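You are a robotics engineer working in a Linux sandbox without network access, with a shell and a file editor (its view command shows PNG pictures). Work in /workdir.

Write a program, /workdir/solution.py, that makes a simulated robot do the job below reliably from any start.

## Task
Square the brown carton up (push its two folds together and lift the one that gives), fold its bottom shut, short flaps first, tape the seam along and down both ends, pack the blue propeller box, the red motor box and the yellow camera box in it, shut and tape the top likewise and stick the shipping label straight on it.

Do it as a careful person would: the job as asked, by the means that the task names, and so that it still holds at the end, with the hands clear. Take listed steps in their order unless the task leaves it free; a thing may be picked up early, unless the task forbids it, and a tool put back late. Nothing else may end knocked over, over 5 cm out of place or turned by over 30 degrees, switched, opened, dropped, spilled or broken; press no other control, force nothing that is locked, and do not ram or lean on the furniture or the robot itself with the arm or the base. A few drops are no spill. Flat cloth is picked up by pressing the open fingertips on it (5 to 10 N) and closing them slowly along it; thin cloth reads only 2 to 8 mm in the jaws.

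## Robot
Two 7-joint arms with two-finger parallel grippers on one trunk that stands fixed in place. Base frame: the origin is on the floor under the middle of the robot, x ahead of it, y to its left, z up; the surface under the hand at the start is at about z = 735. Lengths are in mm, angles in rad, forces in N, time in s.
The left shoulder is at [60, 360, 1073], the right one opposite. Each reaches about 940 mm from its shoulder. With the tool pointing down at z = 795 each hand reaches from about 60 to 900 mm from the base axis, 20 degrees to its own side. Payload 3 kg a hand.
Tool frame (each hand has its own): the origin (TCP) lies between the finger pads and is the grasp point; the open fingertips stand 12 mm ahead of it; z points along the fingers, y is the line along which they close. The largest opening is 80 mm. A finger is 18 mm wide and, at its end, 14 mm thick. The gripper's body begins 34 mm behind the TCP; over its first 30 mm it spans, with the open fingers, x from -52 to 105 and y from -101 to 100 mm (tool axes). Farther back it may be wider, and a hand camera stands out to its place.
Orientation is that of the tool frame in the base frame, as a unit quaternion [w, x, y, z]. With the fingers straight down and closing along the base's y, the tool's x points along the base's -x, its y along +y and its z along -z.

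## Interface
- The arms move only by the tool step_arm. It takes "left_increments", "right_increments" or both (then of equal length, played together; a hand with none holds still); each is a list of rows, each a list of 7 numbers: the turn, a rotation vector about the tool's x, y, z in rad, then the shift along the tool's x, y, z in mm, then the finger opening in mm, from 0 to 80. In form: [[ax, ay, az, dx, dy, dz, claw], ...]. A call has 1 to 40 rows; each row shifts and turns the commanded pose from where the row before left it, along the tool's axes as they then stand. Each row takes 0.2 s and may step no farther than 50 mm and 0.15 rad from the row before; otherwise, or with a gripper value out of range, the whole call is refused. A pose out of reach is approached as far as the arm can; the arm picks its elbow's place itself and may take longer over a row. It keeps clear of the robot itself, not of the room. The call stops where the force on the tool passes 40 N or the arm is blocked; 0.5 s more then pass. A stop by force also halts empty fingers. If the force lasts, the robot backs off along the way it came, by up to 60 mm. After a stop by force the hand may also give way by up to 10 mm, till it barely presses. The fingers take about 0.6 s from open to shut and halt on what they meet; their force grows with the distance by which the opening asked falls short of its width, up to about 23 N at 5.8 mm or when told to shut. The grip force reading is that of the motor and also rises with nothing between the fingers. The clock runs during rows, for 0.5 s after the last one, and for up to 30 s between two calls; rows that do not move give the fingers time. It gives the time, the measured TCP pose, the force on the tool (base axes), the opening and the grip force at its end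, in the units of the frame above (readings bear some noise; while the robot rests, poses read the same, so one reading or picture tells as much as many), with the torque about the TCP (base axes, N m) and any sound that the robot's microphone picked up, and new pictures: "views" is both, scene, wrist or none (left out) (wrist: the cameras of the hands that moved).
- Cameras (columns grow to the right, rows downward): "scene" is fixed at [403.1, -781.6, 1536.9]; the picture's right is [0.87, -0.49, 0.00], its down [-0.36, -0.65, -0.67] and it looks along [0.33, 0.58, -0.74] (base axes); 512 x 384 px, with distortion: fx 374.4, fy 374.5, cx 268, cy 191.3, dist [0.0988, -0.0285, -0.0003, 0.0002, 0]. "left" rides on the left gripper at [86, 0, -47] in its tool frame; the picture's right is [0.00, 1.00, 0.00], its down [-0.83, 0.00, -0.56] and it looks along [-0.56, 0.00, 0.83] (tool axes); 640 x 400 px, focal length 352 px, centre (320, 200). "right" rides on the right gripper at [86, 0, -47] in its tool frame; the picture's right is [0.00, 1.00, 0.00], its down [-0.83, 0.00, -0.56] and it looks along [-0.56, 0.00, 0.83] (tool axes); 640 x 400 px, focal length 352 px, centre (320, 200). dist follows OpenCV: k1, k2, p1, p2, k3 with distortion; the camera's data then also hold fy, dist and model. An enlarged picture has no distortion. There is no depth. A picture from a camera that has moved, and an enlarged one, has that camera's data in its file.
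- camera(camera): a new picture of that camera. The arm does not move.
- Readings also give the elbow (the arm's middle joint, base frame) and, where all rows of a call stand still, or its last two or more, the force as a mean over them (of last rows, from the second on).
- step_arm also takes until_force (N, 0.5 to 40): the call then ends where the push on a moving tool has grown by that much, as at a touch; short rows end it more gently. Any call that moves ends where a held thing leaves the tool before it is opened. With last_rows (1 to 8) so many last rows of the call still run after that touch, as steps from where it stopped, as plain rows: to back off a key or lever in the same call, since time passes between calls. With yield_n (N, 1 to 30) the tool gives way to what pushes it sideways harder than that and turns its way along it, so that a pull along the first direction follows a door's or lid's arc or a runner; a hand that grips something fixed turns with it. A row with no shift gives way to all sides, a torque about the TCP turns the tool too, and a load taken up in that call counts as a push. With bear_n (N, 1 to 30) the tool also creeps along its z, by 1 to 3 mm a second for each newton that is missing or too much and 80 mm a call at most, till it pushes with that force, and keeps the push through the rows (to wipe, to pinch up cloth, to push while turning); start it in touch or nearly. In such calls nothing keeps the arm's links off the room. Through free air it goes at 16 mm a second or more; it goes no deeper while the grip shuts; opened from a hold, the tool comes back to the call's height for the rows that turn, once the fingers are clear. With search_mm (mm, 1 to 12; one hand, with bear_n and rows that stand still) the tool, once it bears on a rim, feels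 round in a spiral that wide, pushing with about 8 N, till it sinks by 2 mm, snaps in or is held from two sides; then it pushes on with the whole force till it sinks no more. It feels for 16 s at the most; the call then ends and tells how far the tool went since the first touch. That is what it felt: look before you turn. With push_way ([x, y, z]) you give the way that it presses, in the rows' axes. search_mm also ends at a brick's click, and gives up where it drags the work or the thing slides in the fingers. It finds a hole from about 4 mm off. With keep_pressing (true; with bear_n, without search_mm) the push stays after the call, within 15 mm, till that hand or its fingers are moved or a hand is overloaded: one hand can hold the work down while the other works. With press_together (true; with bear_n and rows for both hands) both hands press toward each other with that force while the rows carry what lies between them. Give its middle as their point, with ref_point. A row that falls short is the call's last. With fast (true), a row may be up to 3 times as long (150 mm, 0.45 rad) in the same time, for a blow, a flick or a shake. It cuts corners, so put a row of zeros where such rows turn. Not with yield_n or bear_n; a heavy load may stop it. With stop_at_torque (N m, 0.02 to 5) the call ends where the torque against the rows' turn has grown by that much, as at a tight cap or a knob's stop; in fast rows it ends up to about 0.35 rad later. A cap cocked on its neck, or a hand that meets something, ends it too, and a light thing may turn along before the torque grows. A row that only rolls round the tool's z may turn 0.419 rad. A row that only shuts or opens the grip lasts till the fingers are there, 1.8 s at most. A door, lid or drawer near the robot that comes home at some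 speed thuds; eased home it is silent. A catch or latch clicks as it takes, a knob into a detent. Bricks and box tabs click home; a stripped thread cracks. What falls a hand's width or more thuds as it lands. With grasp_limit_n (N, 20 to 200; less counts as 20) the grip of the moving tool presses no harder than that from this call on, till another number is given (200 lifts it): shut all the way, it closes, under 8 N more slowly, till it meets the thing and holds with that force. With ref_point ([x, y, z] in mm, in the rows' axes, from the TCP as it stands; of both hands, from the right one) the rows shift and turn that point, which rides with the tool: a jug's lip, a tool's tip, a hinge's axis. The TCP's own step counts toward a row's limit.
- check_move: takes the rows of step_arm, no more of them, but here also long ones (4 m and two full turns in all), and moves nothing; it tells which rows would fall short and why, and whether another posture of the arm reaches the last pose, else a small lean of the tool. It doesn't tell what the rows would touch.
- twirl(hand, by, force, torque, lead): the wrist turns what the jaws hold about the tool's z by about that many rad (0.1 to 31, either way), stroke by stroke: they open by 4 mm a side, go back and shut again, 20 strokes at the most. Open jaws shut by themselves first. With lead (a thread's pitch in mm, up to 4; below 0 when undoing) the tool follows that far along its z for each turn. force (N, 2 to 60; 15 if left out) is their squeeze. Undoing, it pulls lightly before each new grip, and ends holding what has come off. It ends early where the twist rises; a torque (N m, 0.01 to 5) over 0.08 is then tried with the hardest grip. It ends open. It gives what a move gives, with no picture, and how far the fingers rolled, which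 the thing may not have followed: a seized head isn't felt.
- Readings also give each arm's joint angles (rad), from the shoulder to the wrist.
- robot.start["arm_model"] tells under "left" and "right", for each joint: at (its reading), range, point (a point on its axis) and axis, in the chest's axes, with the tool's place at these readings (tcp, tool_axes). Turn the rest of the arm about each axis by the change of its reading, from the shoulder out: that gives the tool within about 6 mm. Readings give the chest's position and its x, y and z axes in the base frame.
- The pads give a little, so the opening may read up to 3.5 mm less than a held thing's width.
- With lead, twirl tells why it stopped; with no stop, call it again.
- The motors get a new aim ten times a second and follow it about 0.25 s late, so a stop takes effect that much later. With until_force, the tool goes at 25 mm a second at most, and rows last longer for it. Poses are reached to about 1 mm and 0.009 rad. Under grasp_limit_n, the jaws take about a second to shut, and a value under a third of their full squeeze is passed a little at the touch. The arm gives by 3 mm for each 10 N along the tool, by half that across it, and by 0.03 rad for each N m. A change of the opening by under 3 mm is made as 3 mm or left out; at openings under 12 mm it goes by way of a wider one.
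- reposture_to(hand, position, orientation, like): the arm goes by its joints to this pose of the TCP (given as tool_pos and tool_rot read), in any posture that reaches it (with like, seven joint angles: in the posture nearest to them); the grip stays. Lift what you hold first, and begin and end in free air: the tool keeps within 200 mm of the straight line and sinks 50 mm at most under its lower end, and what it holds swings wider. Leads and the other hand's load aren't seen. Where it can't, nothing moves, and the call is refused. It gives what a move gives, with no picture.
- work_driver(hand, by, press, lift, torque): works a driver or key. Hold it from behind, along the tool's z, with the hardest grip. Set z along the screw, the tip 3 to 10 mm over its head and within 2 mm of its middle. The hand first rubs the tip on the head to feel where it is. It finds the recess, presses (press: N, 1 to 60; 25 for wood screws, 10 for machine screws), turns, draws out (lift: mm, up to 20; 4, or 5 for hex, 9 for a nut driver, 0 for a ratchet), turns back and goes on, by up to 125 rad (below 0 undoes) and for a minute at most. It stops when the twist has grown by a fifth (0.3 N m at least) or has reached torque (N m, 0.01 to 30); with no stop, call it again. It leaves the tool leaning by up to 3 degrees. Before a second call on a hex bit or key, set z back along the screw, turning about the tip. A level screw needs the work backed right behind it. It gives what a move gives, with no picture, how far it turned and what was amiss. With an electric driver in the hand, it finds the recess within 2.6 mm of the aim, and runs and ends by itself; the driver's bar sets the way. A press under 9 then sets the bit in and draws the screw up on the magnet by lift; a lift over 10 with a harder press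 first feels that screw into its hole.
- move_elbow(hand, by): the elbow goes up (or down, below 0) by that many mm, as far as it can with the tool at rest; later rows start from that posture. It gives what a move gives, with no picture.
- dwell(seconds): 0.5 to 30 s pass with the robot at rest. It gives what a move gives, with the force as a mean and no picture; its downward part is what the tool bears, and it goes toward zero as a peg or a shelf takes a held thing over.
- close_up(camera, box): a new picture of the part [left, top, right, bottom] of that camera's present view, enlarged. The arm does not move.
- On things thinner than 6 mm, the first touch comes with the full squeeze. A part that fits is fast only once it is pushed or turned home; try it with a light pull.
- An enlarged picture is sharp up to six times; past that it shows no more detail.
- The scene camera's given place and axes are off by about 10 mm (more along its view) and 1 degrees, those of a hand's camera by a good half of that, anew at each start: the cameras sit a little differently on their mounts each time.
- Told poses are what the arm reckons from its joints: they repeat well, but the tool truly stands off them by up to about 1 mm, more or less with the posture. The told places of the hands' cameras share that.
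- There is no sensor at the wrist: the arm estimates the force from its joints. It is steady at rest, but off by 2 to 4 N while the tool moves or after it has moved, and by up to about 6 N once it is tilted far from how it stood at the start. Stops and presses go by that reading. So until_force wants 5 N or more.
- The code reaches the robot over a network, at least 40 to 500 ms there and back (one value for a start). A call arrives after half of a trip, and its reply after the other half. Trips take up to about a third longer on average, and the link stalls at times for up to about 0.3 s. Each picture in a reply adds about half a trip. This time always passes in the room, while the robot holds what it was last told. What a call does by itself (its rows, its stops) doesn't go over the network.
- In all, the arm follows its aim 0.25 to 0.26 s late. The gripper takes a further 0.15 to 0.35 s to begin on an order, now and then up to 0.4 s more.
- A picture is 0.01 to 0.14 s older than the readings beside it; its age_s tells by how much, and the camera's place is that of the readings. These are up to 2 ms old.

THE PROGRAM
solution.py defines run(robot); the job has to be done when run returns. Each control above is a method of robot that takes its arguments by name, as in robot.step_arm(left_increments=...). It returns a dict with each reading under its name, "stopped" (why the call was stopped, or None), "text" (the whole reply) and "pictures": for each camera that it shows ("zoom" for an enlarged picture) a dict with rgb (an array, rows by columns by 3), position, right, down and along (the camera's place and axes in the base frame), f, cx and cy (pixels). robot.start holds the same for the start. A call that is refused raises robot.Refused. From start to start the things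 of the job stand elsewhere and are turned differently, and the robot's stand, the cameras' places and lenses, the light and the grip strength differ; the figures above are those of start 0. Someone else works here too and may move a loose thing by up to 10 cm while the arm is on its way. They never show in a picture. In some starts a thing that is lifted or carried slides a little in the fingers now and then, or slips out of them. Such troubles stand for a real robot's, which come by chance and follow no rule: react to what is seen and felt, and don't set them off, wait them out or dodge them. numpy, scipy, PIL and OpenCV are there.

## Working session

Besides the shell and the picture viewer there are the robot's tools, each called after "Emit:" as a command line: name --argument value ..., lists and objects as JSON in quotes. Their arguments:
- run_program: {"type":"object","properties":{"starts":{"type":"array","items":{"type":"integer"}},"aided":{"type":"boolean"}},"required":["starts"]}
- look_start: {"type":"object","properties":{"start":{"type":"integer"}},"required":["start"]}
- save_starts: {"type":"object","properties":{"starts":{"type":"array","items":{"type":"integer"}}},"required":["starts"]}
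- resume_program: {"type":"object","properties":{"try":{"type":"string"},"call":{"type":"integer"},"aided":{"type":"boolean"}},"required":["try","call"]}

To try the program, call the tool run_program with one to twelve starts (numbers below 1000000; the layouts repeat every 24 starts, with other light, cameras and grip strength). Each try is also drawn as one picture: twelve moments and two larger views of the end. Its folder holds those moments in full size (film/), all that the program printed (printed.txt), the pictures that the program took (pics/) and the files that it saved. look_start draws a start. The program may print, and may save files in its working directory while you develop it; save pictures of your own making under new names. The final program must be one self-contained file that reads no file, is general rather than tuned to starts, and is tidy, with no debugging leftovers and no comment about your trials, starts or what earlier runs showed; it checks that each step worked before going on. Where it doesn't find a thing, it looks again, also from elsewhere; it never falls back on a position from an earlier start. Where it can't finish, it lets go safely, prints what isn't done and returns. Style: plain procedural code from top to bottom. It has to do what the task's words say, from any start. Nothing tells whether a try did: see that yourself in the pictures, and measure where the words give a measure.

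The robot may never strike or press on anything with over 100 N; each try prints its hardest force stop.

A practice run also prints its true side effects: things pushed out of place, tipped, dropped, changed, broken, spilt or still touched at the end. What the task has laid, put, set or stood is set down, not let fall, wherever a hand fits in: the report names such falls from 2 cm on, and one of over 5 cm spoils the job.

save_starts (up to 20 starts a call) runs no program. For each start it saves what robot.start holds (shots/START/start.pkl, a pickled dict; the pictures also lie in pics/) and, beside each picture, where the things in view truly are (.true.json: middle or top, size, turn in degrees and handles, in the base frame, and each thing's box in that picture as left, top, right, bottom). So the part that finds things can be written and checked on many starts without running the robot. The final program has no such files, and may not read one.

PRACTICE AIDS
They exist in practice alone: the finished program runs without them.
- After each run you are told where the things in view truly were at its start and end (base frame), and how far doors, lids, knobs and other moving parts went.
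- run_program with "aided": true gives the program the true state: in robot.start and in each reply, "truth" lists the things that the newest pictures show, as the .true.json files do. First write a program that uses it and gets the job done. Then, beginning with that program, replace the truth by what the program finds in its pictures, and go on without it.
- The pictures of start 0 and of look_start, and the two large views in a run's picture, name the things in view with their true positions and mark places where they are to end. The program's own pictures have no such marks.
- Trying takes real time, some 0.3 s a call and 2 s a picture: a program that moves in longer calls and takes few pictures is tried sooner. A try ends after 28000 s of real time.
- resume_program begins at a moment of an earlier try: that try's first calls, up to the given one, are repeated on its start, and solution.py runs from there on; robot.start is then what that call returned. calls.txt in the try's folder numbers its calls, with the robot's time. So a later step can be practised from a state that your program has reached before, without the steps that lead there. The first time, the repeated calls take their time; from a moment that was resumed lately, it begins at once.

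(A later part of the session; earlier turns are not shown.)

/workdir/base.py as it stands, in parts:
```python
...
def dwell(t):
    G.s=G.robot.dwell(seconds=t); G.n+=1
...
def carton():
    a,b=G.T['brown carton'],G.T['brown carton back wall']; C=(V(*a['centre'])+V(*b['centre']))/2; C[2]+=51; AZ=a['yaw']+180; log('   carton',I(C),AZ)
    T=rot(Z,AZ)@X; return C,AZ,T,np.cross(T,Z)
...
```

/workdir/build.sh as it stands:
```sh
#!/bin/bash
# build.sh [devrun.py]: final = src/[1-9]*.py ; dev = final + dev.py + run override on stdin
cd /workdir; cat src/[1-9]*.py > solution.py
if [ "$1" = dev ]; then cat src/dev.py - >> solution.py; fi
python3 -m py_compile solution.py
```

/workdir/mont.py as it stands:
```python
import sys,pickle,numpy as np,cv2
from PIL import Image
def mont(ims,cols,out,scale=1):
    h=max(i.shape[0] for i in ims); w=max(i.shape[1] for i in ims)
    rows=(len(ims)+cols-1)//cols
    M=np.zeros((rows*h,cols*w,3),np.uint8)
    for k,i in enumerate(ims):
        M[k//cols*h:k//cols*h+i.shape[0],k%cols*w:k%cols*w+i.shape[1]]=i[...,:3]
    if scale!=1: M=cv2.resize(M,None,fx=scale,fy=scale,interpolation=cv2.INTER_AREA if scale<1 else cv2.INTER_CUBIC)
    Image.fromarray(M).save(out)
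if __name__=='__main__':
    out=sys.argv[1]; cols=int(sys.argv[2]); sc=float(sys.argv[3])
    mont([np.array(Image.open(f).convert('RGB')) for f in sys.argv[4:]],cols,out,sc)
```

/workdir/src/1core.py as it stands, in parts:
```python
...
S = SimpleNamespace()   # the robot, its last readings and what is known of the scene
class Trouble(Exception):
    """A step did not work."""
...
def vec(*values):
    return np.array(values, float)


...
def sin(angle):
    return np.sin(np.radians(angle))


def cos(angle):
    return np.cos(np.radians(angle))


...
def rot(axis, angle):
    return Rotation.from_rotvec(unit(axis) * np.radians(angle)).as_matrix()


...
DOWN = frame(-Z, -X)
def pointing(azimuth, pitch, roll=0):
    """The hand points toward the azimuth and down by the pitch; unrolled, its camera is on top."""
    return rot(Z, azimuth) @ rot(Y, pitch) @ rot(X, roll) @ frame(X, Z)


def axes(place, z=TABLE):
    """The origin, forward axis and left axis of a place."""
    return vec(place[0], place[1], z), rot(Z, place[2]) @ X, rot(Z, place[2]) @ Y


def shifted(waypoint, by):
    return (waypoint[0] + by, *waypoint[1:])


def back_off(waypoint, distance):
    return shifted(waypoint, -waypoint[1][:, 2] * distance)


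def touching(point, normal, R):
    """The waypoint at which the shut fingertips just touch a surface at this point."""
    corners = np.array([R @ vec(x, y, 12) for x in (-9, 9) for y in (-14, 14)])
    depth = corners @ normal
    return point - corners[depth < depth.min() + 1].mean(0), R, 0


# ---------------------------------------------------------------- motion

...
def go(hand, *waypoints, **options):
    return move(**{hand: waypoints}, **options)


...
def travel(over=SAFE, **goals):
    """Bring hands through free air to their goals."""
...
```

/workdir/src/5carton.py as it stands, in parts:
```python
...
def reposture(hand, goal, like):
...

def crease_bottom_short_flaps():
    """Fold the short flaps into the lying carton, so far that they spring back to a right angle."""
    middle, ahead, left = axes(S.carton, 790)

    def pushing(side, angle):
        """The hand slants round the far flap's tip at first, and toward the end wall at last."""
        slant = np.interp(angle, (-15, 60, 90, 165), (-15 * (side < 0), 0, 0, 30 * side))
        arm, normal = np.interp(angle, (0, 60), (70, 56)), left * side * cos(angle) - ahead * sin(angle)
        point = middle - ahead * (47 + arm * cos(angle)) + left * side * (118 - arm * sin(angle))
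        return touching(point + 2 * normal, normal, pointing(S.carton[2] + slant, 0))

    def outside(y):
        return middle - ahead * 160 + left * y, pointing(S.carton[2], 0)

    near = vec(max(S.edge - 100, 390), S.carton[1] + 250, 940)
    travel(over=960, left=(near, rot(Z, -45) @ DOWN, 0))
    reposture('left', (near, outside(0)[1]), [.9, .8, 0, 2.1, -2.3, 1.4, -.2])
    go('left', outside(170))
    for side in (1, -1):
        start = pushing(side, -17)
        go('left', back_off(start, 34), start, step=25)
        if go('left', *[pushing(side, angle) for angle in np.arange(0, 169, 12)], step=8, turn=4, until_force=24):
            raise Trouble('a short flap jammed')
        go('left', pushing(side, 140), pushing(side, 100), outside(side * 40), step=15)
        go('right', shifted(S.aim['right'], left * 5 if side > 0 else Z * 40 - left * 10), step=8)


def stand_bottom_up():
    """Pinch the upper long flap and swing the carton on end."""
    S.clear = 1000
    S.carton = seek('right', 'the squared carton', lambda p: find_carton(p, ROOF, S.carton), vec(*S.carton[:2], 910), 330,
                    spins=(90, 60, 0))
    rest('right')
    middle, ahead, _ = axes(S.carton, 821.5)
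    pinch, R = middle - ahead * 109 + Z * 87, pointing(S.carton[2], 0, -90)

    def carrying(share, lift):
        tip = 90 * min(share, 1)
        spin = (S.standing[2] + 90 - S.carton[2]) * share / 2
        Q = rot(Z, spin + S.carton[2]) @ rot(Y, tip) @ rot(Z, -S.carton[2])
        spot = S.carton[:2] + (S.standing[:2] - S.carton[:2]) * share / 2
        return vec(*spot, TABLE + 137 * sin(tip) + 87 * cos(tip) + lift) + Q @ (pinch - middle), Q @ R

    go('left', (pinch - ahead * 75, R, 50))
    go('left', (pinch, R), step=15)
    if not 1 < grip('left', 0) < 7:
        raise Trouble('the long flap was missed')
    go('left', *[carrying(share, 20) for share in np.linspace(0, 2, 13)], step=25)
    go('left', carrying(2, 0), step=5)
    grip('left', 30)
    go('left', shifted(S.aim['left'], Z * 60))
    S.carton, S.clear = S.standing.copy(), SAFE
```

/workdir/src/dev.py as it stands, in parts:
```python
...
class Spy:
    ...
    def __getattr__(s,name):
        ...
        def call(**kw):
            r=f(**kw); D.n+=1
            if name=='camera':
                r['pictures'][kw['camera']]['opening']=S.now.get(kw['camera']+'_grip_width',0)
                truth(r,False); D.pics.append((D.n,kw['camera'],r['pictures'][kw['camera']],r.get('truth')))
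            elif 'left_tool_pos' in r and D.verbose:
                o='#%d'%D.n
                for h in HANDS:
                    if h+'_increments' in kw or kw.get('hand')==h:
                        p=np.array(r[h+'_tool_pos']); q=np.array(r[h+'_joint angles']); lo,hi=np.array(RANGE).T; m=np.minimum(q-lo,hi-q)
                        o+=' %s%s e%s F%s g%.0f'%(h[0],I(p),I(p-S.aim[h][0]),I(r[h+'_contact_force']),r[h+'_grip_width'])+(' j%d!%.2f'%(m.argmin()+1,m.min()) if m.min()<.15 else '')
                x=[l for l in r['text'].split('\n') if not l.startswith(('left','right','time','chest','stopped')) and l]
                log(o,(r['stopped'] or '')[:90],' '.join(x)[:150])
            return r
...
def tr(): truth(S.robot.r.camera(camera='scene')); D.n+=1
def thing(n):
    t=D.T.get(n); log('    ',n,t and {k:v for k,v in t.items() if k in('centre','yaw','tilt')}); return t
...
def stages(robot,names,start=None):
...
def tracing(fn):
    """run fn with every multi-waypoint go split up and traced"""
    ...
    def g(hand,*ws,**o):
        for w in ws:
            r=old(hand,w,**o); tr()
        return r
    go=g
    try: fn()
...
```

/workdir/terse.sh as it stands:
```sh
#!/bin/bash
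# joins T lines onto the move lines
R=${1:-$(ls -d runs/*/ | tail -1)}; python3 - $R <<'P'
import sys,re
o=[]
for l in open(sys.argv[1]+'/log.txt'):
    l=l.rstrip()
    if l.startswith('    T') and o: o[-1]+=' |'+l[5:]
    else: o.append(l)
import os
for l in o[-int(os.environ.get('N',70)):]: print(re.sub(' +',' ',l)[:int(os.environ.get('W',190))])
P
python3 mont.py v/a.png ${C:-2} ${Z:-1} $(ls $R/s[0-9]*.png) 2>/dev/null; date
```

Emit:
resume_program --try "043_start19" --call 60 --aided true

```text
start 19: the program ran to its end; ended at 280 s after 94 calls; force stops 1, the hardest at 40 N; side effects: none; picture: runs/049_start19/film.png
truly, at the start (base frame, mm): brown carton middle [684.0, -137.0, 737.0], turned -121.0 degrees; blue propeller box middle [490.0, 69.0, 750.0], turned 89.0 degrees; brown carton inside top [646.0, -114.0, 823.0], turned -121.0 degrees; red motor box middle [598.0, 295.0, 752.0], turned -165.0 degrees; yellow camera box middle [572.0, 103.0, 752.0], turned -160.0 degrees; shipping label middle [752.0, 120.0, 810.0], turned -97.0 degrees; brown carton back bottom flap middle [515.0, -233.0, 747.0], turned to 0.0 degrees (shut 90.0, open 0.0); brown carton right bottom flap middle [500.0, -265.0, 740.0], turned to -0.0 degrees (shut 90.0, open 0.0); brown carton back wall middle [596.0, -282.0, 747.0], turned to 178.0 degrees (shut 90.0, open 0.0); label feeder middle [778.0, 117.0, 772.0], turned -97.0 degrees; brown carton right wall middle [577.0, -312.0, 740.0], turned to 2.0 degrees (shut 90.0, open 0.0); brown carton front bottom flap middle [604.0, -88.0, 737.0], turned to 0.0 degrees (shut 90.0, open 0.0); brown carton left bottom flap middle [625.0, -60.0, 744.0], turned to 0.0 degrees (shut 90.0,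 open 0.0); brown carton left wall middle [702.0, -107.0, 744.0], turned to 2.0 degrees (shut 90.0, open 0.0); brown carton back top flap middle [676.0, -331.0, 747.0], turned to 0.0 degrees (shut 90.0, open 0.0); brown carton right top flap middle [654.0, -359.0, 740.0], turned to -0.0 degrees (shut 90.0, open 0.0)
truly, at the end (base frame, mm): brown carton middle [657.0, -146.0, 738.0], turned -102.0 degrees; blue propeller box middle [564.0, 403.0, 750.0], turned 180.0 degrees; red motor box middle [598.0, 295.0, 752.0], turned -165.0 degrees; yellow camera box middle [729.0, 266.0, 752.0], turned -180.0 degrees; shipping label middle [752.0, 120.0, 810.0], turned -97.0 degrees; brown carton back bottom flap middle [565.0, -149.0, 913.0], turned to 0.1 degrees (shut 90.0, open 0.0); brown carton back wall middle [657.0, -168.0, 910.0], turned to 97.3 degrees (shut 90.0, open 0.0); brown carton left bottom flap middle [598.0, -48.0, 823.0], turned to 39.6 degrees (shut 90.0, open 0.0); brown carton front bottom flap middle [565.0, -127.0, 738.0], turned to -3.3 degrees (shut 90.0, open 0.0); brown carton right bottom flap middle [543.0, -258.0, 826.0], turned to -0.7 degrees (shut 90.0, open 0.0); brown carton left wall middle [682.0, -38.0, 825.0], turned to 82.7 degrees (shut 90.0, open 0.0); brown carton back top flap middle [749.0, -188.0, 908.0], turned to 0.0 degrees (shut 90.0, open 0.0); brown carton right wall middle [631.0, -276.0, 824.0], turned to 82.7 degrees (shut 90.0, open 0.0); brown carton left top flap middle [770.0, -57.0, 822.0], turned to 0.0 degrees (shut 90.0, open 0.0); brown carton right top flap middle [719.0, -295.0, 822.0], turned to -0.0 degrees (shut 90.0, open 0.0); brown carton front top flap middle [749.0, -166.0, 737.0], turned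 to 1.5 degrees (shut 90.0, open 0.0)
truly, parts that move: brown carton back bottom flap turns from 90 (shut) to 0 (open) degrees: 0 at the start, -9.9 to 0.1 on the way, 0.1 at the end; brown carton right bottom flap turns from 90 (shut) to 0 (open) degrees: -0 at the start, -0.7 to -0 on the way, -0.7 at the end; brown carton back wall turns from 90 (shut) to 0 (open) degrees: 178 at the start, 84.3 to 178 on the way, 97.3 at the end; brown carton right wall turns from 90 (shut) to 0 (open) degrees: 2 at the start, 2 to 95.8 on the way, 82.7 at the end; brown carton front bottom flap turns from 90 (shut) to 0 (open) degrees: 0 at the start, -3.3 to 5.7 on the way, -3.3 at the end; brown carton left bottom flap turns from 90 (shut) to 0 (open) degrees: 0 at the start, 0 to 67.8 on the way, 39.6 at the end; brown carton left wall turns from 90 (shut) to 0 (open) degrees: 2 at the start, 2 to 95.8 on the way, 82.7 at the end; brown carton back top flap turns from 90 (shut) to 0 (open) degrees: 0 at the start, 0 to 0 on the way, 0 at the end
```

```bash
cd /workdir && W=110 ./terse.sh
```

```text
#61 l(308,140,1034) e(0,0,1) F(1,-1,1) g80 j4!0.09
#62 l(329,-50,1035) e(1,0,2) F(1,1,1) g80
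#64 r(548,-113,924) e(3,1,12) F(0,-1,22) g80 | (548,-94,737,-90,0) lW=89
 carton est [547.2 -92.3 -0.6] q0.51 true front ([548.0, -94.0, 737.0], -90.0) back [548.0, -96.0, 910.0]
== true_up call 66 t=176
#67 l(390,158,942) e(0,0,2) F(2,0,1) g0
#68 l(390,158,940) e(0,0,0) F(-2,-2,-1) g0 j4!0.05
#69 l(388,80,790) e(-1,0,0) F(-2,-2,-1) g0 | (548,-94,737,-90,0) lW=89
#71 l(389,64,790) e(0,0,0) F(-3,-1,-1) g0 | (548,-94,737,-90,0) lW=89
#73 l(423,63,790) e(0,0,0) F(-2,-2,-1) g0 | (548,-94,737,-90,0) lW=89
#75 l(419,42,790) e(0,-1,0) F(-2,-1,-2) g0 | (548,-94,737,-90,0) lW=89
#77 l(422,29,790) e(-1,0,0) F(-4,1,0) g0 | (548,-94,737,-90,0) lbF=11 lW=89
#79 l(428,17,789) e(-2,0,-1) F(-6,0,0) g0 | (548,-94,737,-90,0) lbF=22 lW=89
#81 l(435,6,789) e(-3,0,-1) F(-7,0,-4) g0 | (548,-94,737,-91,0) lbF=33 lW=89
#83 l(445,-2,789) e(-3,0,-1) F(-7,-2,-1) g0 | (548,-94,737,-91,0) lbF=45 lW=89
#85 l(456,-8,789) e(-4,-1,-1) F(-8,-2,-2) g0 | (548,-94,737,-91,0) lbF=56 lW=89
#87 l(463,-11,788) e(-6,1,-2) F(-15,6,2) g0 | (551,-95,737,-91,0) lbF=61 lW=89
#89 l(473,-14,788) e(-8,1,-2) F(-17,7,4) g0 | (558,-101,738,-93,2) fbF=2 lbF=63 lW=91
#91 l(486,-37,787) e(-8,7,-3) F(-21,20,2) g0 | (571,-118,742,-93,6) bbF=-10 fbF=6 lbF=68 lW=96
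#93 l(492,-41,786) e(-14,2,-4) F(-2,0,-2) g0 stopped in row 2 (right hand): the force on the tool passed its l
#95 l(517,-39,790) e(-1,0,0) F(-2,-1,-1) g0 stops so far: 1, the hardest at 40 N | (610,-143,738,-94,1) fbF=-3
#97 l(528,-34,790) e(-1,0,0) F(-1,-2,-1) g0 stops so far: 1, the hardest at 40 N | (618,-144,738,-95,1) fbF=-3
#99 l(538,-25,790) e(-1,1,0) F(-1,-2,-2) g0 stops so far: 1, the hardest at 40 N | (627,-146,738,-97,1) fbF=-3
#101 l(546,-16,791) e(-1,1,1) F(-2,-2,-2) g0 stops so far: 1, the hardest at 40 N | (634,-148,738,-99,2) fbF=-
#103 l(551,-6,790) e(-1,0,0) F(-2,-3,-1) g0 stops so far: 1, the hardest at 40 N | (641,-143,738,-101,2) fbF=-
#105 l(535,-29,791) e(-1,0,1) F(-2,-2,-1) g0 stops so far: 1, the hardest at 40 N | (641,-143,738,-101,2) fbF=
#107 l(496,-44,790) e(-2,0,0) F(-1,-1,-2) g0 stops so far: 1, the hardest at 40 N | (641,-143,738,-101,2) fbF=
#109 l(387,-50,789) e(-1,0,-1) F(0,-1,-2) g0 stops so far: 1, the hardest at 40 N | (641,-143,738,-101,2) fbF=
#111 r(554,-112,928) e(9,-3,16) F(1,-2,0) g80 stops so far: 1, the hardest at 40 N | (641,-143,738,-101,2) fbF
#113 l(384,-232,789) e(0,0,-1) F(-2,-1,-2) g0 stops so far: 1, the hardest at 40 N | (641,-143,738,-101,2) fbF
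#115 l(417,-242,789) e(0,-1,-1) F(-1,-2,-1) g0 stops so far: 1, the hardest at 40 N | (641,-143,738,-101,2) fb
#117 l(414,-222,790) e(0,0,0) F(-1,-1,-2) g0 stops so far: 1, the hardest at 40 N | (641,-143,738,-101,2) fbF=
#119 l(419,-209,790) e(1,0,0) F(-1,-2,-2) g0 stops so far: 1, the hardest at 40 N | (641,-143,738,-101,2) fbF=
#121 l(426,-197,789) e(0,0,-1) F(-1,-2,-2) g0 stops so far: 1, the hardest at 40 N | (641,-143,738,-101,2) fbF
#123 l(435,-188,790) e(0,0,0) F(-2,-1,-2) g0 stops so far: 1, the hardest at 40 N | (641,-143,738,-101,2) fbF=
#125 l(446,-180,790) e(0,1,0) F(-2,-1,-1) g0 stops so far: 1, the hardest at 40 N | (641,-143,738,-101,2) fbF=
#127 l(457,-176,789) e(-1,0,-1) F(-2,-1,-1) g0 stops so far: 1, the hardest at 40 N | (641,-143,738,-101,2) fb
#129 l(468,-170,790) e(0,0,0) F(-2,-1,-1) g0 stops so far: 1, the hardest at 40 N | (641,-143,738,-101,2) fbF=
#131 l(480,-168,790) e(0,0,0) F(-2,-1,0) g0 stops so far: 1, the hardest at 40 N | (641,-143,738,-101,2) fbF=-
#133 l(492,-138,790) e(0,1,0) F(-2,-2,-1) g0 stops so far: 1, the hardest at 40 N | (641,-143,738,-101,2) fbF=
#135 l(504,-140,790) e(-1,1,0) F(-2,-2,0) g0 stops so far: 1, the hardest at 40 N | (641,-143,738,-101,2) fbF=
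#137 l(516,-144,790) e(-1,0,0) F(-2,-2,0) g0 stops so far: 1, the hardest at 40 N | (641,-143,738,-101,2) fbF=
#139 l(527,-150,790) e(-1,0,0) F(-2,-1,1) g0 stops so far: 1, the hardest at 40 N | (641,-143,738,-101,2) fbF=
#141 l(537,-158,791) e(0,1,1) F(-1,0,0) g0 stops so far: 1, the hardest at 40 N | (641,-143,738,-101,2) fbF=-3
#143 l(545,-167,790) e(0,1,0) F(-1,0,0) g0 j5!0.13 stops so far: 1, the hardest at 40 N | (648,-144,738,-103,2
#145 l(550,-178,790) e(0,1,0) F(-1,0,0) g0 j5!0.09 stops so far: 1, the hardest at 40 N | (657,-146,738,-102,2
#147 l(534,-154,790) e(-1,1,0) F(-1,0,-1) g0 stops so far: 1, the hardest at 40 N | (657,-146,738,-102,2) fbF=
#149 l(495,-138,790) e(-1,1,0) F(-1,-1,-2) g0 stops so far: 1, the hardest at 40 N | (657,-146,738,-102,2) fbF
#151 l(386,-131,789) e(-1,0,-1) F(-1,-1,0) g0 stops so far: 1, the hardest at 40 N | (657,-146,738,-102,2) fbF
#153 r(552,-122,968) e(7,-3,16) F(1,-1,-1) g80 stops so far: 1, the hardest at 40 N | (657,-146,738,-102,2) fb
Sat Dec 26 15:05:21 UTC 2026ls: cannot access 'runs/049_start19//s[0-9]*.png': No such file or directory
```

```bash
cd /workdir && python3 - <<'E'
p='src/5carton.py'; s=open(p).read()
s=s.replace("axes(S.carton, 790)","axes(S.carton, 795)")
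open(p,'w').write(s)
p='src/1core.py'; s=open(p).read()
a=s.index("def touching"); b=s.index("# ---------------------------------------------------------------- motion")
s=s[:a]+'''def touching(point, normal, R):
    """The waypoint at which the shut fingertips just touch a surface, their middle over this point."""
    return point + normal * (np.abs(normal @ R) @ vec(9, 14, 0)) - R[:, 2] * 12, R, 0


'''+s[b:]
open(p,'w').write(s)
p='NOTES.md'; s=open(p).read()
s=s[:s.index("- run 048")]+"- run 047-049: jam was the hand's BLOCK (x-52) butting the floor flap's edge at TCP z=790; use z=795. rack aim -2 (left), +2 (right). resume needs try name like 044_start19\n"
open(p,'w').write(s)
p='src/dev.py'; s=open(p).read()
s=s.replace("""        for w in ws:
            r=old(hand,w,**o); tr()
""","""        for w in ws:
            r=old(hand,w,**o); tr()
            if r: break
""").replace("chest','stopped'))","chest','stopped','stops so'))")
open(p,'w').write(s)
E
./build.sh dev <<'E'
def run(robot): stages(robot,[lambda:tracing(crease_bottom_short_flaps)],'/workdir/runs/049_start19/mark_true_up.pkl')
E
```

```text
(no output)
```

Emit:
resume_program --try "049_start19" --call 66 --aided true

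```text
start 19: the program ran to its end; ended at 277 s after 88 calls; force stops 0; side effects: none; picture: runs/050_start19/film.png
truly, at the start (base frame, mm): brown carton middle [684.0, -137.0, 737.0], turned -121.0 degrees; blue propeller box middle [490.0, 69.0, 750.0], turned 89.0 degrees; brown carton inside top [646.0, -114.0, 823.0], turned -121.0 degrees; red motor box middle [598.0, 295.0, 752.0], turned -165.0 degrees; yellow camera box middle [572.0, 103.0, 752.0], turned -160.0 degrees; shipping label middle [752.0, 120.0, 810.0], turned -97.0 degrees; brown carton back bottom flap middle [515.0, -233.0, 747.0], turned to 0.0 degrees (shut 90.0, open 0.0); brown carton right bottom flap middle [500.0, -265.0, 740.0], turned to -0.0 degrees (shut 90.0, open 0.0); brown carton back wall middle [596.0, -282.0, 747.0], turned to 178.0 degrees (shut 90.0, open 0.0); label feeder middle [778.0, 117.0, 772.0], turned -97.0 degrees; brown carton right wall middle [577.0, -312.0, 740.0], turned to 2.0 degrees (shut 90.0, open 0.0); brown carton front bottom flap middle [604.0, -88.0, 737.0], turned to 0.0 degrees (shut 90.0, open 0.0); brown carton left bottom flap middle [625.0, -60.0, 744.0], turned to 0.0 degrees (shut 90.0, open 0.0); brown carton left wall middle [702.0, -107.0, 744.0], turned to 2.0 degrees (shut 90.0, open 0.0); brown carton back top flap middle [676.0, -331.0, 747.0], turned to 0.0 degrees (shut 90.0, open 0.0); brown carton right top flap middle [654.0, -359.0, 740.0], turned to -0.0 degrees (shut 90.0, open 0.0)
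truly, at the end (base frame, mm): brown carton middle [557.0, -98.0, 737.0], turned -95.0 degrees; blue propeller box middle [564.0, 403.0, 750.0], turned 180.0 degrees; red motor box middle [598.0, 295.0, 752.0], turned -165.0 degrees; shipping label middle [752.0, 120.0, 810.0], turned -97.0 degrees; brown carton back wall middle [556.0, -104.0, 910.0], turned to 92.3 degrees (shut 90.0, open 0.0); brown carton back bottom flap middle [463.0, -96.0, 911.0], turned to -1.1 degrees (shut 90.0, open 0.0); brown carton front bottom flap middle [463.0, -90.0, 737.0], turned to 0.7 degrees (shut 90.0, open 0.0); brown carton back top flap middle [649.0, -112.0, 910.0], turned to 0.0 degrees (shut 90.0, open 0.0); brown carton right bottom flap middle [505.0, -176.0, 825.0], turned to 92.8 degrees (shut 90.0, open 0.0); brown carton right wall middle [546.0, -222.0, 824.0], turned to 87.7 degrees (shut 90.0, open 0.0); brown carton left bottom flap middle [520.0, -19.0, 822.0], turned to 95.3 degrees (shut 90.0, open 0.0); brown carton left wall middle [567.0, 20.0, 824.0], turned to 87.7 degrees (shut 90.0, open 0.0); brown carton right top flap middle [635.0, -230.0, 823.0], turned to -0.0 degrees (shut 90.0, open 0.0); brown carton left top flap middle [656.0, 13.0, 824.0], turned to 0.0 degrees (shut 90.0, open 0.0); label feeder middle [778.0, 117.0, 772.0], turned -97.0 degrees; red tape gun middle [670.0, -484.0, 764.0], turned 8.0 degrees
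truly, parts that move: brown carton back bottom flap turns from 90 (shut) to 0 (open) degrees: 0 at the start, -4.5 to 0 on the way, -1.1 at the end; brown carton right bottom flap turns from 90 (shut) to 0 (open) degrees: -0 at the start, -0 to 147.1 on the way, 92.8 at the end; brown carton back wall turns from 90 (shut) to 0 (open) degrees: 178 at the start, 87.2 to 178 on the way, 92.3 at the end; brown carton right wall turns from 90 (shut) to 0 (open) degrees: 2 at the start, 2 to 92.8 on the way, 87.7 at the end; brown carton front bottom flap turns from 90 (shut) to 0 (open) degrees: 0 at the start, 0 to 0.7 on the way, 0.7 at the end; brown carton left bottom flap turns from 90 (shut) to 0 (open) degrees: 0 at the start, 0 to 160.9 on the way, 95.3 at the end; brown carton left wall turns from 90 (shut) to 0 (open) degrees: 2 at the start, 2 to 92.8 on the way, 87.7 at the end; brown carton back top flap turns from 90 (shut) to 0 (open) degrees: 0 at the start, 0 to 0 on the way, 0 at the end
```

```bash
cd /workdir && W=110 ./terse.sh 2>/dev/null
```

```text
#67 l(390,158,942) e(0,0,2) F(2,0,1) g0
#68 l(389,158,940) e(-1,0,0) F(-2,-2,-1) g0 j4!0.05
#69 l(389,80,794) e(0,0,-1) F(-2,-2,-2) g0 | (548,-94,737,-90,0) lW=89
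#71 l(394,63,795) e(1,0,0) F(-2,-1,-2) g0 | (548,-94,737,-90,0) lW=89
#73 l(428,62,796) e(0,0,1) F(-2,-2,-1) g0 | (548,-94,737,-90,0) lW=89
#75 l(420,43,795) e(0,0,0) F(-2,-1,-2) g0 | (548,-94,737,-90,0) lW=89
#77 l(422,30,795) e(1,1,0) F(-1,2,-1) g0 | (548,-94,737,-90,0) lbF=11 lW=89
#79 l(425,16,795) e(0,2,0) F(-1,2,-1) g0 | (548,-94,737,-90,0) lbF=22 lW=89
#81 l(431,3,795) e(0,1,0) F(-3,2,-1) g0 | (548,-94,737,-90,0) lbF=34 lW=89
#83 l(440,-8,794) e(-1,1,-1) F(-5,1,0) g0 | (548,-94,737,-90,0) lbF=46 lW=89
#85 l(452,-17,794) e(-1,0,-1) F(-5,0,-2) g0 | (548,-94,737,-90,0) lbF=58 lW=89
#87 l(464,-24,794) e(-2,1,0) F(-5,1,-3) g0 | (548,-94,737,-90,0) lbF=69 lW=89
#89 l(479,-28,794) e(-1,1,-1) F(-5,1,-2) g0 | (548,-94,737,-90,0) lbF=82 lW=89
#91 l(491,-30,794) e(-1,0,-1) F(-6,0,-2) g0 | (548,-94,737,-90,0) lbF=92 lW=89
#93 l(500,-30,794) e(-2,0,-1) F(-6,-1,-2) g0 | (548,-94,737,-90,0) lbF=102 lW=89
#95 l(510,-29,794) e(-2,-1,-1) F(-6,0,-1) g0 | (548,-94,737,-91,0) lbF=113 lW=89
#97 l(519,-26,794) e(-2,-1,0) F(-6,-3,0) g0 | lbF=125 lW=89
#99 l(528,-20,794) e(-1,-1,0) F(-6,-4,-1) g0 | lbF=137 lW=89
#101 l(535,-14,795) e(-2,-1,0) F(-5,-5,-1) g0 | lbF=149 lW=89
#103 l(541,-6,795) e(-2,-2,0) F(-6,-4,-1) g0 | lbF=161 lW=89
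#105 l(526,-22,795) e(-1,-1,0) F(-3,-3,-2) g0 | lbF=135 lW=89
#107 l(495,-30,795) e(0,0,0) F(-2,-2,-1) g0 | (548,-94,737,-91,0) lbF=96 lW=89
#109 l(388,-51,794) e(0,0,0) F(-1,-2,0) g0 | (548,-94,737,-91,0) lbF=89 lW=89
#111 r(548,-108,924) e(3,1,12) F(2,-2,20) g80 | (548,-94,737,-91,0) lbF=89 lW=91
#113 l(392,-230,794) e(0,0,-1) F(-1,-1,0) g0 | (548,-94,737,-91,0) lbF=89 lW=91
#115 l(424,-240,795) e(0,0,0) F(-2,-2,-1) g0 | (548,-94,737,-91,0) lbF=89 lW=91
#117 l(417,-222,795) e(0,0,0) F(-2,-4,-1) g0 | (548,-94,737,-91,0) lbF=89 lW=91 rbF=4
#119 l(419,-210,795) e(1,-1,0) F(0,-6,-2) g0 | (548,-94,737,-91,0) lbF=89 lW=91 rbF=13
#121 l(423,-197,795) e(1,-1,0) F(-1,-7,-4) g0 | lbF=89 lW=91 rbF=24
#123 l(429,-184,796) e(0,-1,0) F(0,-6,-1) g0 | lbF=89 lW=91 rbF=36
#125 l(439,-174,795) e(0,-1,0) F(-3,-5,-3) g0 | lbF=89 lW=91 rbF=47
#127 l(450,-166,795) e(-2,-1,0) F(-4,-3,1) g0 | lbF=89 lW=91 rbF=58
#129 l(463,-159,795) e(-1,-1,0) F(-4,-5,-3) g0 | lbF=89 lW=91 rbF=70
#131 l(477,-155,795) e(-1,-1,0) F(-3,-4,-1) g0 | (548,-94,737,-91,0) lbF=89 lW=91 rbF=81
#133 l(489,-153,795) e(-1,0,0) F(-4,-3,0) g0 | (548,-94,737,-91,0) lbF=89 lW=91 rbF=91
#135 l(498,-153,795) e(-2,0,0) F(-5,-2,0) g0 | (548,-93,737,-91,0) lbF=89 lW=91 rbF=100
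#137 l(508,-154,795) e(-2,1,0) F(-5,0,2) g0 | (548,-93,737,-91,0) lbF=89 lW=91 rbF=111
#139 l(517,-158,795) e(-2,2,0) F(-5,1,1) g0 | (548,-94,737,-91,0) lbF=96 lW=91 rbF=122
#141 l(527,-164,795) e(-1,1,0) F(-4,2,0) g0 | (549,-94,737,-91,0) lbF=105 lW=90 rbF=135
#143 l(534,-170,795) e(-2,2,0) F(-3,2,2) g0 the left forearm leant on something, up to 13 N | (553,-93,737,-92
#145 l(540,-178,793) e(-2,2,-2) F(-5,-1,0) g0 j5!0.09 the left forearm leant on something, up to 16 N | (561,-
#147 l(525,-163,795) e(-1,0,0) F(-4,0,1) g0 the left forearm leant on something, up to 14 N | (559,-96,737,-95
#149 l(494,-153,795) e(0,0,0) F(-1,-2,-1) g0 | (559,-96,737,-95,0) lbF=95 lW=88 rbF=95
#151 l(387,-130,795) e(0,0,0) F(-1,-1,-2) g0 | (559,-96,737,-95,0) lbF=95 lW=88 rbF=93
#153 r(546,-120,954) e(1,-1,2) F(2,1,-1) g80 | (557,-98,737,-95,0) lbF=95 lW=88 rbF=93
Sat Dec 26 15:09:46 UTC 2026
```

```bash
cd /workdir && python3 - <<'E'
p='src/5carton.py'; s=open(p).read()
s=s.replace("0, 0, 30 * side))","0, 0, 22 * side))").replace("np.interp(angle, (0, 60), (70, 56))","np.interp(angle, (0, 60, 120, 170), (70, 56, 54, 44))")
s=s.replace("np.arange(0, 169, 12)","np.linspace(0, 171, 15)")
open(p,'w').write(s)
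E
./build.sh dev <<'E'
def run(robot): stages(robot,['crease_bottom_short_flaps','stand_bottom_up',joints,'shut_bottom',sn,'take_gun',joints,'tape_bottom',sn,'put_gun_back',lambda:thing('red tape gun')],'/workdir/runs/049_start19/mark_true_up.pkl')
E
```

```text
(no output)
```

Emit:
resume_program --try "049_start19" --call 66 --aided true

```text
start 19: the program ran to its end; ended at 259 s after 27 calls; force stops 0; side effects: order carton back bottom is still touched; order carton front bottom is still touched; picture: runs/051_start19/film.png
truly, at the start (base frame, mm): brown carton middle [684.0, -137.0, 737.0], turned -121.0 degrees; blue propeller box middle [490.0, 69.0, 750.0], turned 89.0 degrees; brown carton inside top [646.0, -114.0, 823.0], turned -121.0 degrees; red motor box middle [598.0, 295.0, 752.0], turned -165.0 degrees; yellow camera box middle [572.0, 103.0, 752.0], turned -160.0 degrees; shipping label middle [752.0, 120.0, 810.0], turned -97.0 degrees; brown carton back bottom flap middle [515.0, -233.0, 747.0], turned to 0.0 degrees (shut 90.0, open 0.0); brown carton right bottom flap middle [500.0, -265.0, 740.0], turned to -0.0 degrees (shut 90.0, open 0.0); brown carton back wall middle [596.0, -282.0, 747.0], turned to 178.0 degrees (shut 90.0, open 0.0); label feeder middle [778.0, 117.0, 772.0], turned -97.0 degrees; brown carton right wall middle [577.0, -312.0, 740.0], turned to 2.0 degrees (shut 90.0, open 0.0); brown carton front bottom flap middle [604.0, -88.0, 737.0], turned to 0.0 degrees (shut 90.0, open 0.0); brown carton left bottom flap middle [625.0, -60.0, 744.0], turned to 0.0 degrees (shut 90.0, open 0.0); brown carton left wall middle [702.0, -107.0, 744.0], turned to 2.0 degrees (shut 90.0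, open 0.0); brown carton back top flap middle [676.0, -331.0, 747.0], turned to 0.0 degrees (shut 90.0, open 0.0); brown carton right top flap middle [654.0, -359.0, 740.0], turned to -0.0 degrees (shut 90.0, open 0.0)
truly, at the end (base frame, mm): brown carton middle [614.0, -216.0, 872.0], turned -4.0 degrees; blue propeller box middle [564.0, 403.0, 750.0], turned 180.0 degrees; brown carton inside top [619.0, -129.0, 916.0], turned -4.0 degrees; red motor box middle [598.0, 295.0, 752.0], turned -165.0 degrees; yellow camera box middle [729.0, 266.0, 752.0], turned -180.0 degrees; shipping label middle [752.0, 120.0, 810.0], turned -97.0 degrees; brown carton back bottom flap middle [627.0, -48.0, 965.0], turned to 6.6 degrees (shut 90.0, open 0.0); brown carton front bottom flap middle [614.0, -212.0, 965.0], turned to 4.5 degrees (shut 90.0, open 0.0); brown carton back wall middle [627.0, -43.0, 871.0], turned to 90.7 degrees (shut 90.0, open 0.0); brown carton right bottom flap middle [699.0, -134.0, 925.0], turned to 81.3 degrees (shut 90.0, open 0.0); brown carton left bottom flap middle [538.0, -124.0, 935.0], turned to 67.0 degrees (shut 90.0, open 0.0); brown carton right wall middle [742.0, -137.0, 872.0], turned to 89.3 degrees (shut 90.0, open 0.0); brown carton left wall middle [499.0, -121.0, 872.0], turned to 89.3 degrees (shut 90.0, open 0.0); brown carton back top flap middle [627.0, -43.0, 778.0], turned to 0.5 degrees (shut 90.0, open 0.0); brown carton front top flap middle [614.0, -216.0, 778.0], turned to 0.6 degrees (shut 90.0, open 0.0); brown carton right top flap middle [742.0, -138.0, 782.0], turned to -0.0 degrees (shut 90.0, open 0.0)
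truly, parts that move: brown carton back bottom flap turns from 90 (shut) to 0 (open) degrees: 0 at the start, -2.8 to 6.6 on the way, 6.6 at the end; brown carton right bottom flap turns from 90 (shut) to 0 (open) degrees: -0 at the start, -0 to 157.3 on the way, 81.3 at the end; brown carton back wall turns from 90 (shut) to 0 (open) degrees: 178 at the start, 89.2 to 178 on the way, 90.7 at the end; brown carton right wall turns from 90 (shut) to 0 (open) degrees: 2 at the start, 2 to 90.8 on the way, 89.3 at the end; brown carton front bottom flap turns from 90 (shut) to 0 (open) degrees: 0 at the start, -0.2 to 4.5 on the way, 4.5 at the end; brown carton left bottom flap turns from 90 (shut) to 0 (open) degrees: 0 at the start, 0 to 161.5 on the way, 67 at the end; brown carton left wall turns from 90 (shut) to 0 (open) degrees: 2 at the start, 2 to 90.8 on the way, 89.3 at the end; brown carton back top flap turns from 90 (shut) to 0 (open) degrees: 0 at the start, -0.3 to 0.5 on the way, 0.5 at the end
```

```bash
cd /workdir && W=170 ./terse.sh 2>/dev/null
```

```text
#67 l(390,158,942) e(0,0,2) F(2,0,1) g0
#68 l(389,158,940) e(-1,0,0) F(-2,-2,-1) g0 j4!0.05
#69 l(389,80,794) e(0,0,-1) F(-2,-2,-2) g0
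#70 l(428,62,795) e(1,0,0) F(-2,-2,-2) g0
#71 l(532,-2,796) e(0,-3,0) F(1,-8,-1) g0
#72 l(388,-51,795) e(0,0,0) F(-2,-1,-1) g0
#73 r(548,-108,924) e(3,2,12) F(1,-3,23) g80
#74 l(425,-240,794) e(1,0,0) F(-1,-1,0) g0
#75 l(532,-181,794) e(3,4,-1) F(1,5,-1) g0
#76 l(387,-130,795) e(0,1,0) F(-1,-1,-1) g0
#77 r(546,-120,954) e(1,0,2) F(0,-1,-1) g80 | (548,-92,737,-91,0) lbF=66 lW=88 rbF=81
 carton est [547.2 -92.3 -0.6] q0.51 true front ([548.0, -92.0, 737.0], -91.0) back [548.0, -99.0, 910.0]
== crease_bottom_short_flaps call 78 t=219
#79 r(547,-168,1152) e(0,0,2) F(3,0,1) g80
#81 r(420,-480,1092) e(0,0,2) F(2,0,2) g80
#82 l(363,-97,908) e(1,1,0) F(-2,-1,-1) g50
#83 l(438,-99,908) e(0,0,0) F(-2,-1,-2) g50
#84 l(438,-99,910) e(1,0,2) F(-2,-2,2) g3
#85 l(628,-43,1000) e(0,1,-1) F(2,0,-1) g3
#86 l(628,-44,983) e(0,-1,2) F(0,1,5) g3
#87 l(628,-44,983) e(0,0,2) F(2,1,1) g30
#88 l(629,-43,1041) e(1,1,0) F(1,1,0) g30 | (607,-217,871,-4,90) lbF=67 lW=88 rbF=81
 carton est [ 622. -130. -4.] q0.66 true front ([607.0, -217.0, 871.0], -4.0) back [626.0, -45.0, 871.0]
== stand_bottom_up call 89 t=248
 q [-0. 0.64 0.83 1.44 -0.48 1.27 0.81] [ 0.33 -0.65 -0.57 2.53 -0.36 1.2 -0.01]
#90 l(633,25,1004) e(0,1,0) F(2,2,2) g0 r(612,-284,1006) e(1,0,2) F(0,-2,0) g0
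#91 l(630,-13,981) e(0,1,0) F(1,2,2) g0 r(614,-246,983) e(1,0,2) F(0,-2,-1) g0
#92 l(634,-33,983) e(9,54,41) F(2,5,2) g0 r(618,-228,986) e(-1,-55,43) F(1,-5,-1) g0 stopped in row 7 (left hand): the force on the tool changed by as much as was asked; 
FAIL Trouble('the long flaps jammed') [('shut_bottom', 1002), ('fold_long_flaps', 889)]
 q [-0.45 0.79 1.08 1.9 0.58 0.52 1.38] [ 0.59 0.28 -0.65 2.13 1.31 1.26 0.83]
 snap s01 | (614,-216,872,-4,90) bbF=7 fbF=4 lbF=67 lW=89 rbF=81
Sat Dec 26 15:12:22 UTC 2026
```

```bash
cd /workdir && cat >> src/dev.py <<'E'
def after(fn):
    """run fn with the truth logged after every move"""
    global move
    old=move
    def g(*a,**o):
        r=old(*a,**o); tr(); return r
    move=g
    try: fn()
    finally: move=old
E
./build.sh dev <<'E'
def run(robot): stages(robot,[lambda:after(crease_bottom_short_flaps),lambda:S.robot.dwell(seconds=5),tr],'/workdir/runs/049_start19/mark_true_up.pkl')
E
```

```text
(no output)
```

Emit:
resume_program --try "049_start19" --call 66 --aided true

```text
start 19: the program ran to its end; ended at 232 s after 23 calls; force stops 0; side effects: none; picture: runs/052_start19/film.png
truly, at the start (base frame, mm): brown carton middle [684.0, -137.0, 737.0], turned -121.0 degrees; blue propeller box middle [490.0, 69.0, 750.0], turned 89.0 degrees; brown carton inside top [646.0, -114.0, 823.0], turned -121.0 degrees; red motor box middle [598.0, 295.0, 752.0], turned -165.0 degrees; yellow camera box middle [572.0, 103.0, 752.0], turned -160.0 degrees; shipping label middle [752.0, 120.0, 810.0], turned -97.0 degrees; brown carton back bottom flap middle [515.0, -233.0, 747.0], turned to 0.0 degrees (shut 90.0, open 0.0); brown carton right bottom flap middle [500.0, -265.0, 740.0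], turned to -0.0 degrees (shut 90.0, open 0.0); brown carton back wall middle [596.0, -282.0, 747.0], turned to 178.0 degrees (shut 90.0, open 0.0); label feeder middle [778.0, 117.0, 772.0], turned -97.0 degrees; brown carton right wall middle [577.0, -312.0, 740.0], turned to 2.0 degrees (shut 90.0, open 0.0); brown carton front bottom flap middle [604.0, -88.0, 737.0], turned to 0.0 degrees (shut 90.0, open 0.0); brown carton left bottom flap middle [625.0, -60.0, 744.0], turned to 0.0 degrees (shut 90.0, open 0.0); brown carton left wall middle [702.0, -107.0, 744.0], turned to 2.0 degrees (shut 90.0, open 0.0); brown carton back top flap middle [676.0, -331.0, 747.0], turned to 0.0 degrees (shut 90.0, open 0.0); brown carton right top flap middle [654.0, -359.0, 740.0], turned to -0.0 degrees (shut 90.0, open 0.0)
truly, at the end (base frame, mm): brown carton middle [547.0, -94.0, 737.0], turned -91.0 degrees; blue propeller box middle [564.0, 403.0, 750.0], turned 180.0 degrees; brown carton inside top [503.0, -94.0, 823.0], turned -91.0 degrees; red motor box middle [598.0, 295.0, 752.0], turned -165.0 degrees; yellow camera box middle [729.0, 266.0, 752.0], turned -180.0 degrees; shipping label middle [752.0, 120.0, 810.0], turned -97.0 degrees; brown carton back wall middle [547.0, -101.0, 910.0], turned to 92.3 degrees (shut 90.0, open 0.0); brown carton front bottom flap middle [454.0, -93.0, 737.0], turned to 0.2 degrees (shut 90.0, open 0.0); brown carton back bottom flap middle [454.0, -100.0, 910.0], turned to -0.0 degrees (shut 90.0, open 0.0); brown carton back top flap middle [641.0, -102.0, 910.0], turned to 0.0 degrees (shut 90.0, open 0.0); brown carton right bottom flap middle [494.0, -176.0, 825.0], turned to 82.8 degrees (shut 90.0, open 0.0);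 brown carton left bottom flap middle [485.0, -15.0, 822.0], turned to 67.1 degrees (shut 90.0, open 0.0); brown carton right wall middle [546.0, -219.0, 824.0], turned to 87.7 degrees (shut 90.0, open 0.0); brown carton right top flap middle [636.0, -220.0, 823.0], turned to -0.0 degrees (shut 90.0, open 0.0); brown carton left wall middle [549.0, 24.0, 824.0], turned to 87.7 degrees (shut 90.0, open 0.0); brown carton left top flap middle [639.0, 23.0, 824.0], turned to 0.0 degrees (shut 90.0, open 0.0)
truly, parts that move: brown carton back bottom flap turns from 90 (shut) to 0 (open) degrees: 0 at the start, 0 to 0 on the way, -0 at the end; brown carton right bottom flap turns from 90 (shut) to 0 (open) degrees: -0 at the start, -0 to 155.7 on the way, 82.8 at the end; brown carton back wall turns from 90 (shut) to 0 (open) degrees: 178 at the start, 89.2 to 178 on the way, 92.3 at the end; brown carton right wall turns from 90 (shut) to 0 (open) degrees: 2 at the start, 2 to 90.8 on the way, 87.7 at the end; brown carton front bottom flap turns from 90 (shut) to 0 (open) degrees: 0 at the start, 0 to 0.2 on the way, 0.2 at the end; brown carton left bottom flap turns from 90 (shut) to 0 (open) degrees: 0 at the start, 0 to 160.9 on the way, 67.1 at the end; brown carton left wall turns from 90 (shut) to 0 (open) degrees: 2 at the start, 2 to 90.8 on the way, 87.7 at the end; brown carton back top flap turns from 90 (shut) to 0 (open) degrees: 0 at the start, 0 to 0 on the way, 0 at the end
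```

```bash
cd /workdir && W=170 ./terse.sh 2>/dev/null
```

```text
#67 l(390,158,942) e(0,0,2) F(2,0,1) g0 | (548,-94,737,-90,0) lW=89
#69 l(390,158,941) e(0,0,1) F(-1,-2,-1) g0 j4!0.05
#70 l(389,80,794) e(0,1,-1) F(-2,-2,-1) g0 | (548,-94,737,-90,0) lW=89
#72 l(428,62,794) e(0,0,-1) F(-1,-1,-1) g0 | (548,-94,737,-90,0) lW=89
#74 l(531,-3,795) e(0,-3,0) F(2,-8,-2) g0 | (548,-94,737,-91,0) lbF=161 lW=89
#76 l(387,-49,794) e(-1,1,-1) F(-1,-1,-1) g0 | (548,-94,737,-91,0) lbF=86 lW=89
#78 r(548,-108,924) e(3,1,12) F(1,-2,21) g80 | (548,-94,737,-91,0) lbF=86 lW=91
#80 l(423,-239,794) e(-1,1,-1) F(-2,0,0) g0 | (548,-94,737,-91,0) lbF=86 lW=91
#82 l(530,-180,793) e(1,5,-2) F(1,5,-2) g0 | (548,-94,737,-91,0) lbF=88 lW=90 rbF=156
#84 l(386,-130,794) e(-1,1,-1) F(-2,-1,-1) g0 | (548,-94,737,-91,0) lbF=67 lW=91 rbF=83
#86 r(546,-120,954) e(1,0,2) F(1,0,1) g80 | (547,-94,737,-91,0) lbF=67 lW=88 rbF=83
#88 | (547,-94,737,-91,0) lbF=67 lW=88 rbF=83
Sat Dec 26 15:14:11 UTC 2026
```

```bash
cd /workdir && python3 - <<'E'
p='src/5carton.py'; s=open(p).read()
a=s.index("def crease_bottom_short_flaps"); b=s.index("def stand_bottom_up")
s=s[:a]+'''def fold_bottom_short_flaps():
    """Fold the short flaps into the lying carton, where the walls' own spring wedges them."""
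    middle, ahead, left = axes(S.carton, 795)
    level = pointing(S.carton[2], 0)

    def pushing(side, angle):
        slant = min(angle - 60, 0) / 5 if side < 0 else 0
        arm, normal = np.interp(angle, (0, 60), (70, 55)), left * side * cos(angle) - ahead * sin(angle)
        point = middle - ahead * (47 + arm * cos(angle)) + left * side * (118 - arm * sin(angle))
        return touching(point + 2 * normal, normal, rot(Z, slant) @ level)

    def facing(x, y, opening=0):
        return middle + ahead * x + left * y, level, opening

    near = vec(max(S.edge - 100, 390), S.carton[1] + 250, 940)
    travel(over=960, left=(near, rot(Z, -45) @ DOWN, 0))
    reposture('left', (near, level), [.9, .8, 0, 2.1, -2.3, 1.4, -.2])
    go('left', facing(-160, 170))
    for side in (1, -1):
        start = pushing(side, -17)
        go('left', back_off(start, 34), start, step=25)
        if go('left', *[pushing(side, angle) for angle in np.linspace(0, 143, 12)], step=8, until_force=24):
            raise Trouble('a short flap jammed')
        go('left', pushing(side, 100), facing(-160, side * 40), step=15)
        go('right', shifted(S.aim['right'], left * (5 if side > 0 else -3)), step=5)
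    go('left', *[facing(-160, 0, 80)] * 3, facing(-42, 0, 80), step=15)
    go('right', shifted(S.aim['right'], -left * 8), shifted(S.aim['right'], Z * 40 - left * 10), step=8)
    go('left', facing(-160, 0, 80), step=25)


'''+s[b:]
open(p,'w').write(s)
E
./build.sh dev <<'E'
def run(robot): stages(robot,[lambda:after(fold_bottom_short_flaps),'stand_bottom_up',joints,'shut_bottom',sn,'take_gun',joints,'tape_bottom',sn,'put_gun_back',lambda:thing('red tape gun')],'/workdir/runs/049_start19/mark_true_up.pkl')
E
```

```text
(no output)
```

Emit:
resume_program --try "049_start19" --call 66 --aided true

```text
start 19: the program ran to its end; ended at 271 s after 42 calls; force stops 0; side effects: order carton back bottom is still touched; order carton front bottom is still touched; picture: runs/053_start19/film.png
truly, at the start (base frame, mm): brown carton middle [684.0, -137.0, 737.0], turned -121.0 degrees; blue propeller box middle [490.0, 69.0, 750.0], turned 89.0 degrees; brown carton inside top [646.0, -114.0, 823.0], turned -121.0 degrees; red motor box middle [598.0, 295.0, 752.0], turned -165.0 degrees; yellow camera box middle [572.0, 103.0, 752.0], turned -160.0 degrees; shipping label middle [752.0, 120.0, 810.0], turned -97.0 degrees; brown carton back bottom flap middle [515.0, -233.0, 747.0], turned to 0.0 degrees (shut 90.0, open 0.0); brown carton right bottom flap middle [500.0, -265.0, 740.0], turned to -0.0 degrees (shut 90.0, open 0.0); brown carton back wall middle [596.0, -282.0, 747.0], turned to 178.0 degrees (shut 90.0, open 0.0); label feeder middle [778.0, 117.0, 772.0], turned -97.0 degrees; brown carton right wall middle [577.0, -312.0, 740.0], turned to 2.0 degrees (shut 90.0, open 0.0); brown carton front bottom flap middle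 [604.0, -88.0, 737.0], turned to 0.0 degrees (shut 90.0, open 0.0); brown carton left bottom flap middle [625.0, -60.0, 744.0], turned to 0.0 degrees (shut 90.0, open 0.0); brown carton left wall middle [702.0, -107.0, 744.0], turned to 2.0 degrees (shut 90.0, open 0.0); brown carton back top flap middle [676.0, -331.0, 747.0], turned to 0.0 degrees (shut 90.0, open 0.0); brown carton right top flap middle [654.0, -359.0, 740.0], turned to -0.0 degrees (shut 90.0, open 0.0)
truly, at the end (base frame, mm): brown carton middle [605.0, -216.0, 871.0], turned -4.0 degrees; blue propeller box middle [564.0, 403.0, 750.0], turned 180.0 degrees; brown carton inside top [611.0, -130.0, 916.0], turned -4.0 degrees; red motor box middle [598.0, 295.0, 752.0], turned -165.0 degrees; yellow camera box middle [729.0, 266.0, 752.0], turned -180.0 degrees; shipping label middle [752.0, 120.0, 810.0], turned -97.0 degrees; brown carton back bottom flap middle [618.0, -48.0, 965.0], turned to 6.4 degrees (shut 90.0, open 0.0); brown carton front bottom flap middle [605.0, -211.0, 965.0], turned to 6.8 degrees (shut 90.0, open 0.0); brown carton back wall middle [618.0, -43.0, 871.0], turned to 90.2 degrees (shut 90.0, open 0.0); brown carton right bottom flap middle [693.0, -136.0, 933.0], turned to 70.2 degrees (shut 90.0, open 0.0); brown carton left bottom flap middle [531.0, -124.0, 932.0], turned to 71.5 degrees (shut 90.0, open 0.0); brown carton right wall middle [733.0, -139.0, 871.0], turned to 89.8 degrees (shut 90.0, open 0.0); brown carton left wall middle [490.0, -121.0, 871.0], turned to 89.8 degrees (shut 90.0, open 0.0); brown carton back top flap middle [618.0, -43.0, 778.0], turned to 0.2 degrees (shut 90.0, open 0.0); brown carton front top flap middle [605.0, -215.0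, 778.0], turned to 1.3 degrees (shut 90.0, open 0.0); brown carton right top flap middle [733.0, -139.0, 782.0], turned to -0.0 degrees (shut 90.0, open 0.0)
truly, parts that move: brown carton back bottom flap turns from 90 (shut) to 0 (open) degrees: 0 at the start, -2.8 to 6.4 on the way, 6.4 at the end; brown carton right bottom flap turns from 90 (shut) to 0 (open) degrees: -0 at the start, -0 to 132.8 on the way, 70.2 at the end; brown carton back wall turns from 90 (shut) to 0 (open) degrees: 178 at the start, 89.1 to 178 on the way, 90.2 at the end; brown carton right wall turns from 90 (shut) to 0 (open) degrees: 2 at the start, 2 to 90.9 on the way, 89.8 at the end; brown carton front bottom flap turns from 90 (shut) to 0 (open) degrees: 0 at the start, -0.3 to 6.8 on the way, 6.8 at the end; brown carton left bottom flap turns from 90 (shut) to 0 (open) degrees: 0 at the start, 0 to 135.6 on the way, 71.5 at the end; brown carton left wall turns from 90 (shut) to 0 (open) degrees: 2 at the start, 2 to 90.9 on the way, 89.8 at the end; brown carton back top flap turns from 90 (shut) to 0 (open) degrees: 0 at the start, -0.5 to 0.2 on the way, 0.2 at the end
```

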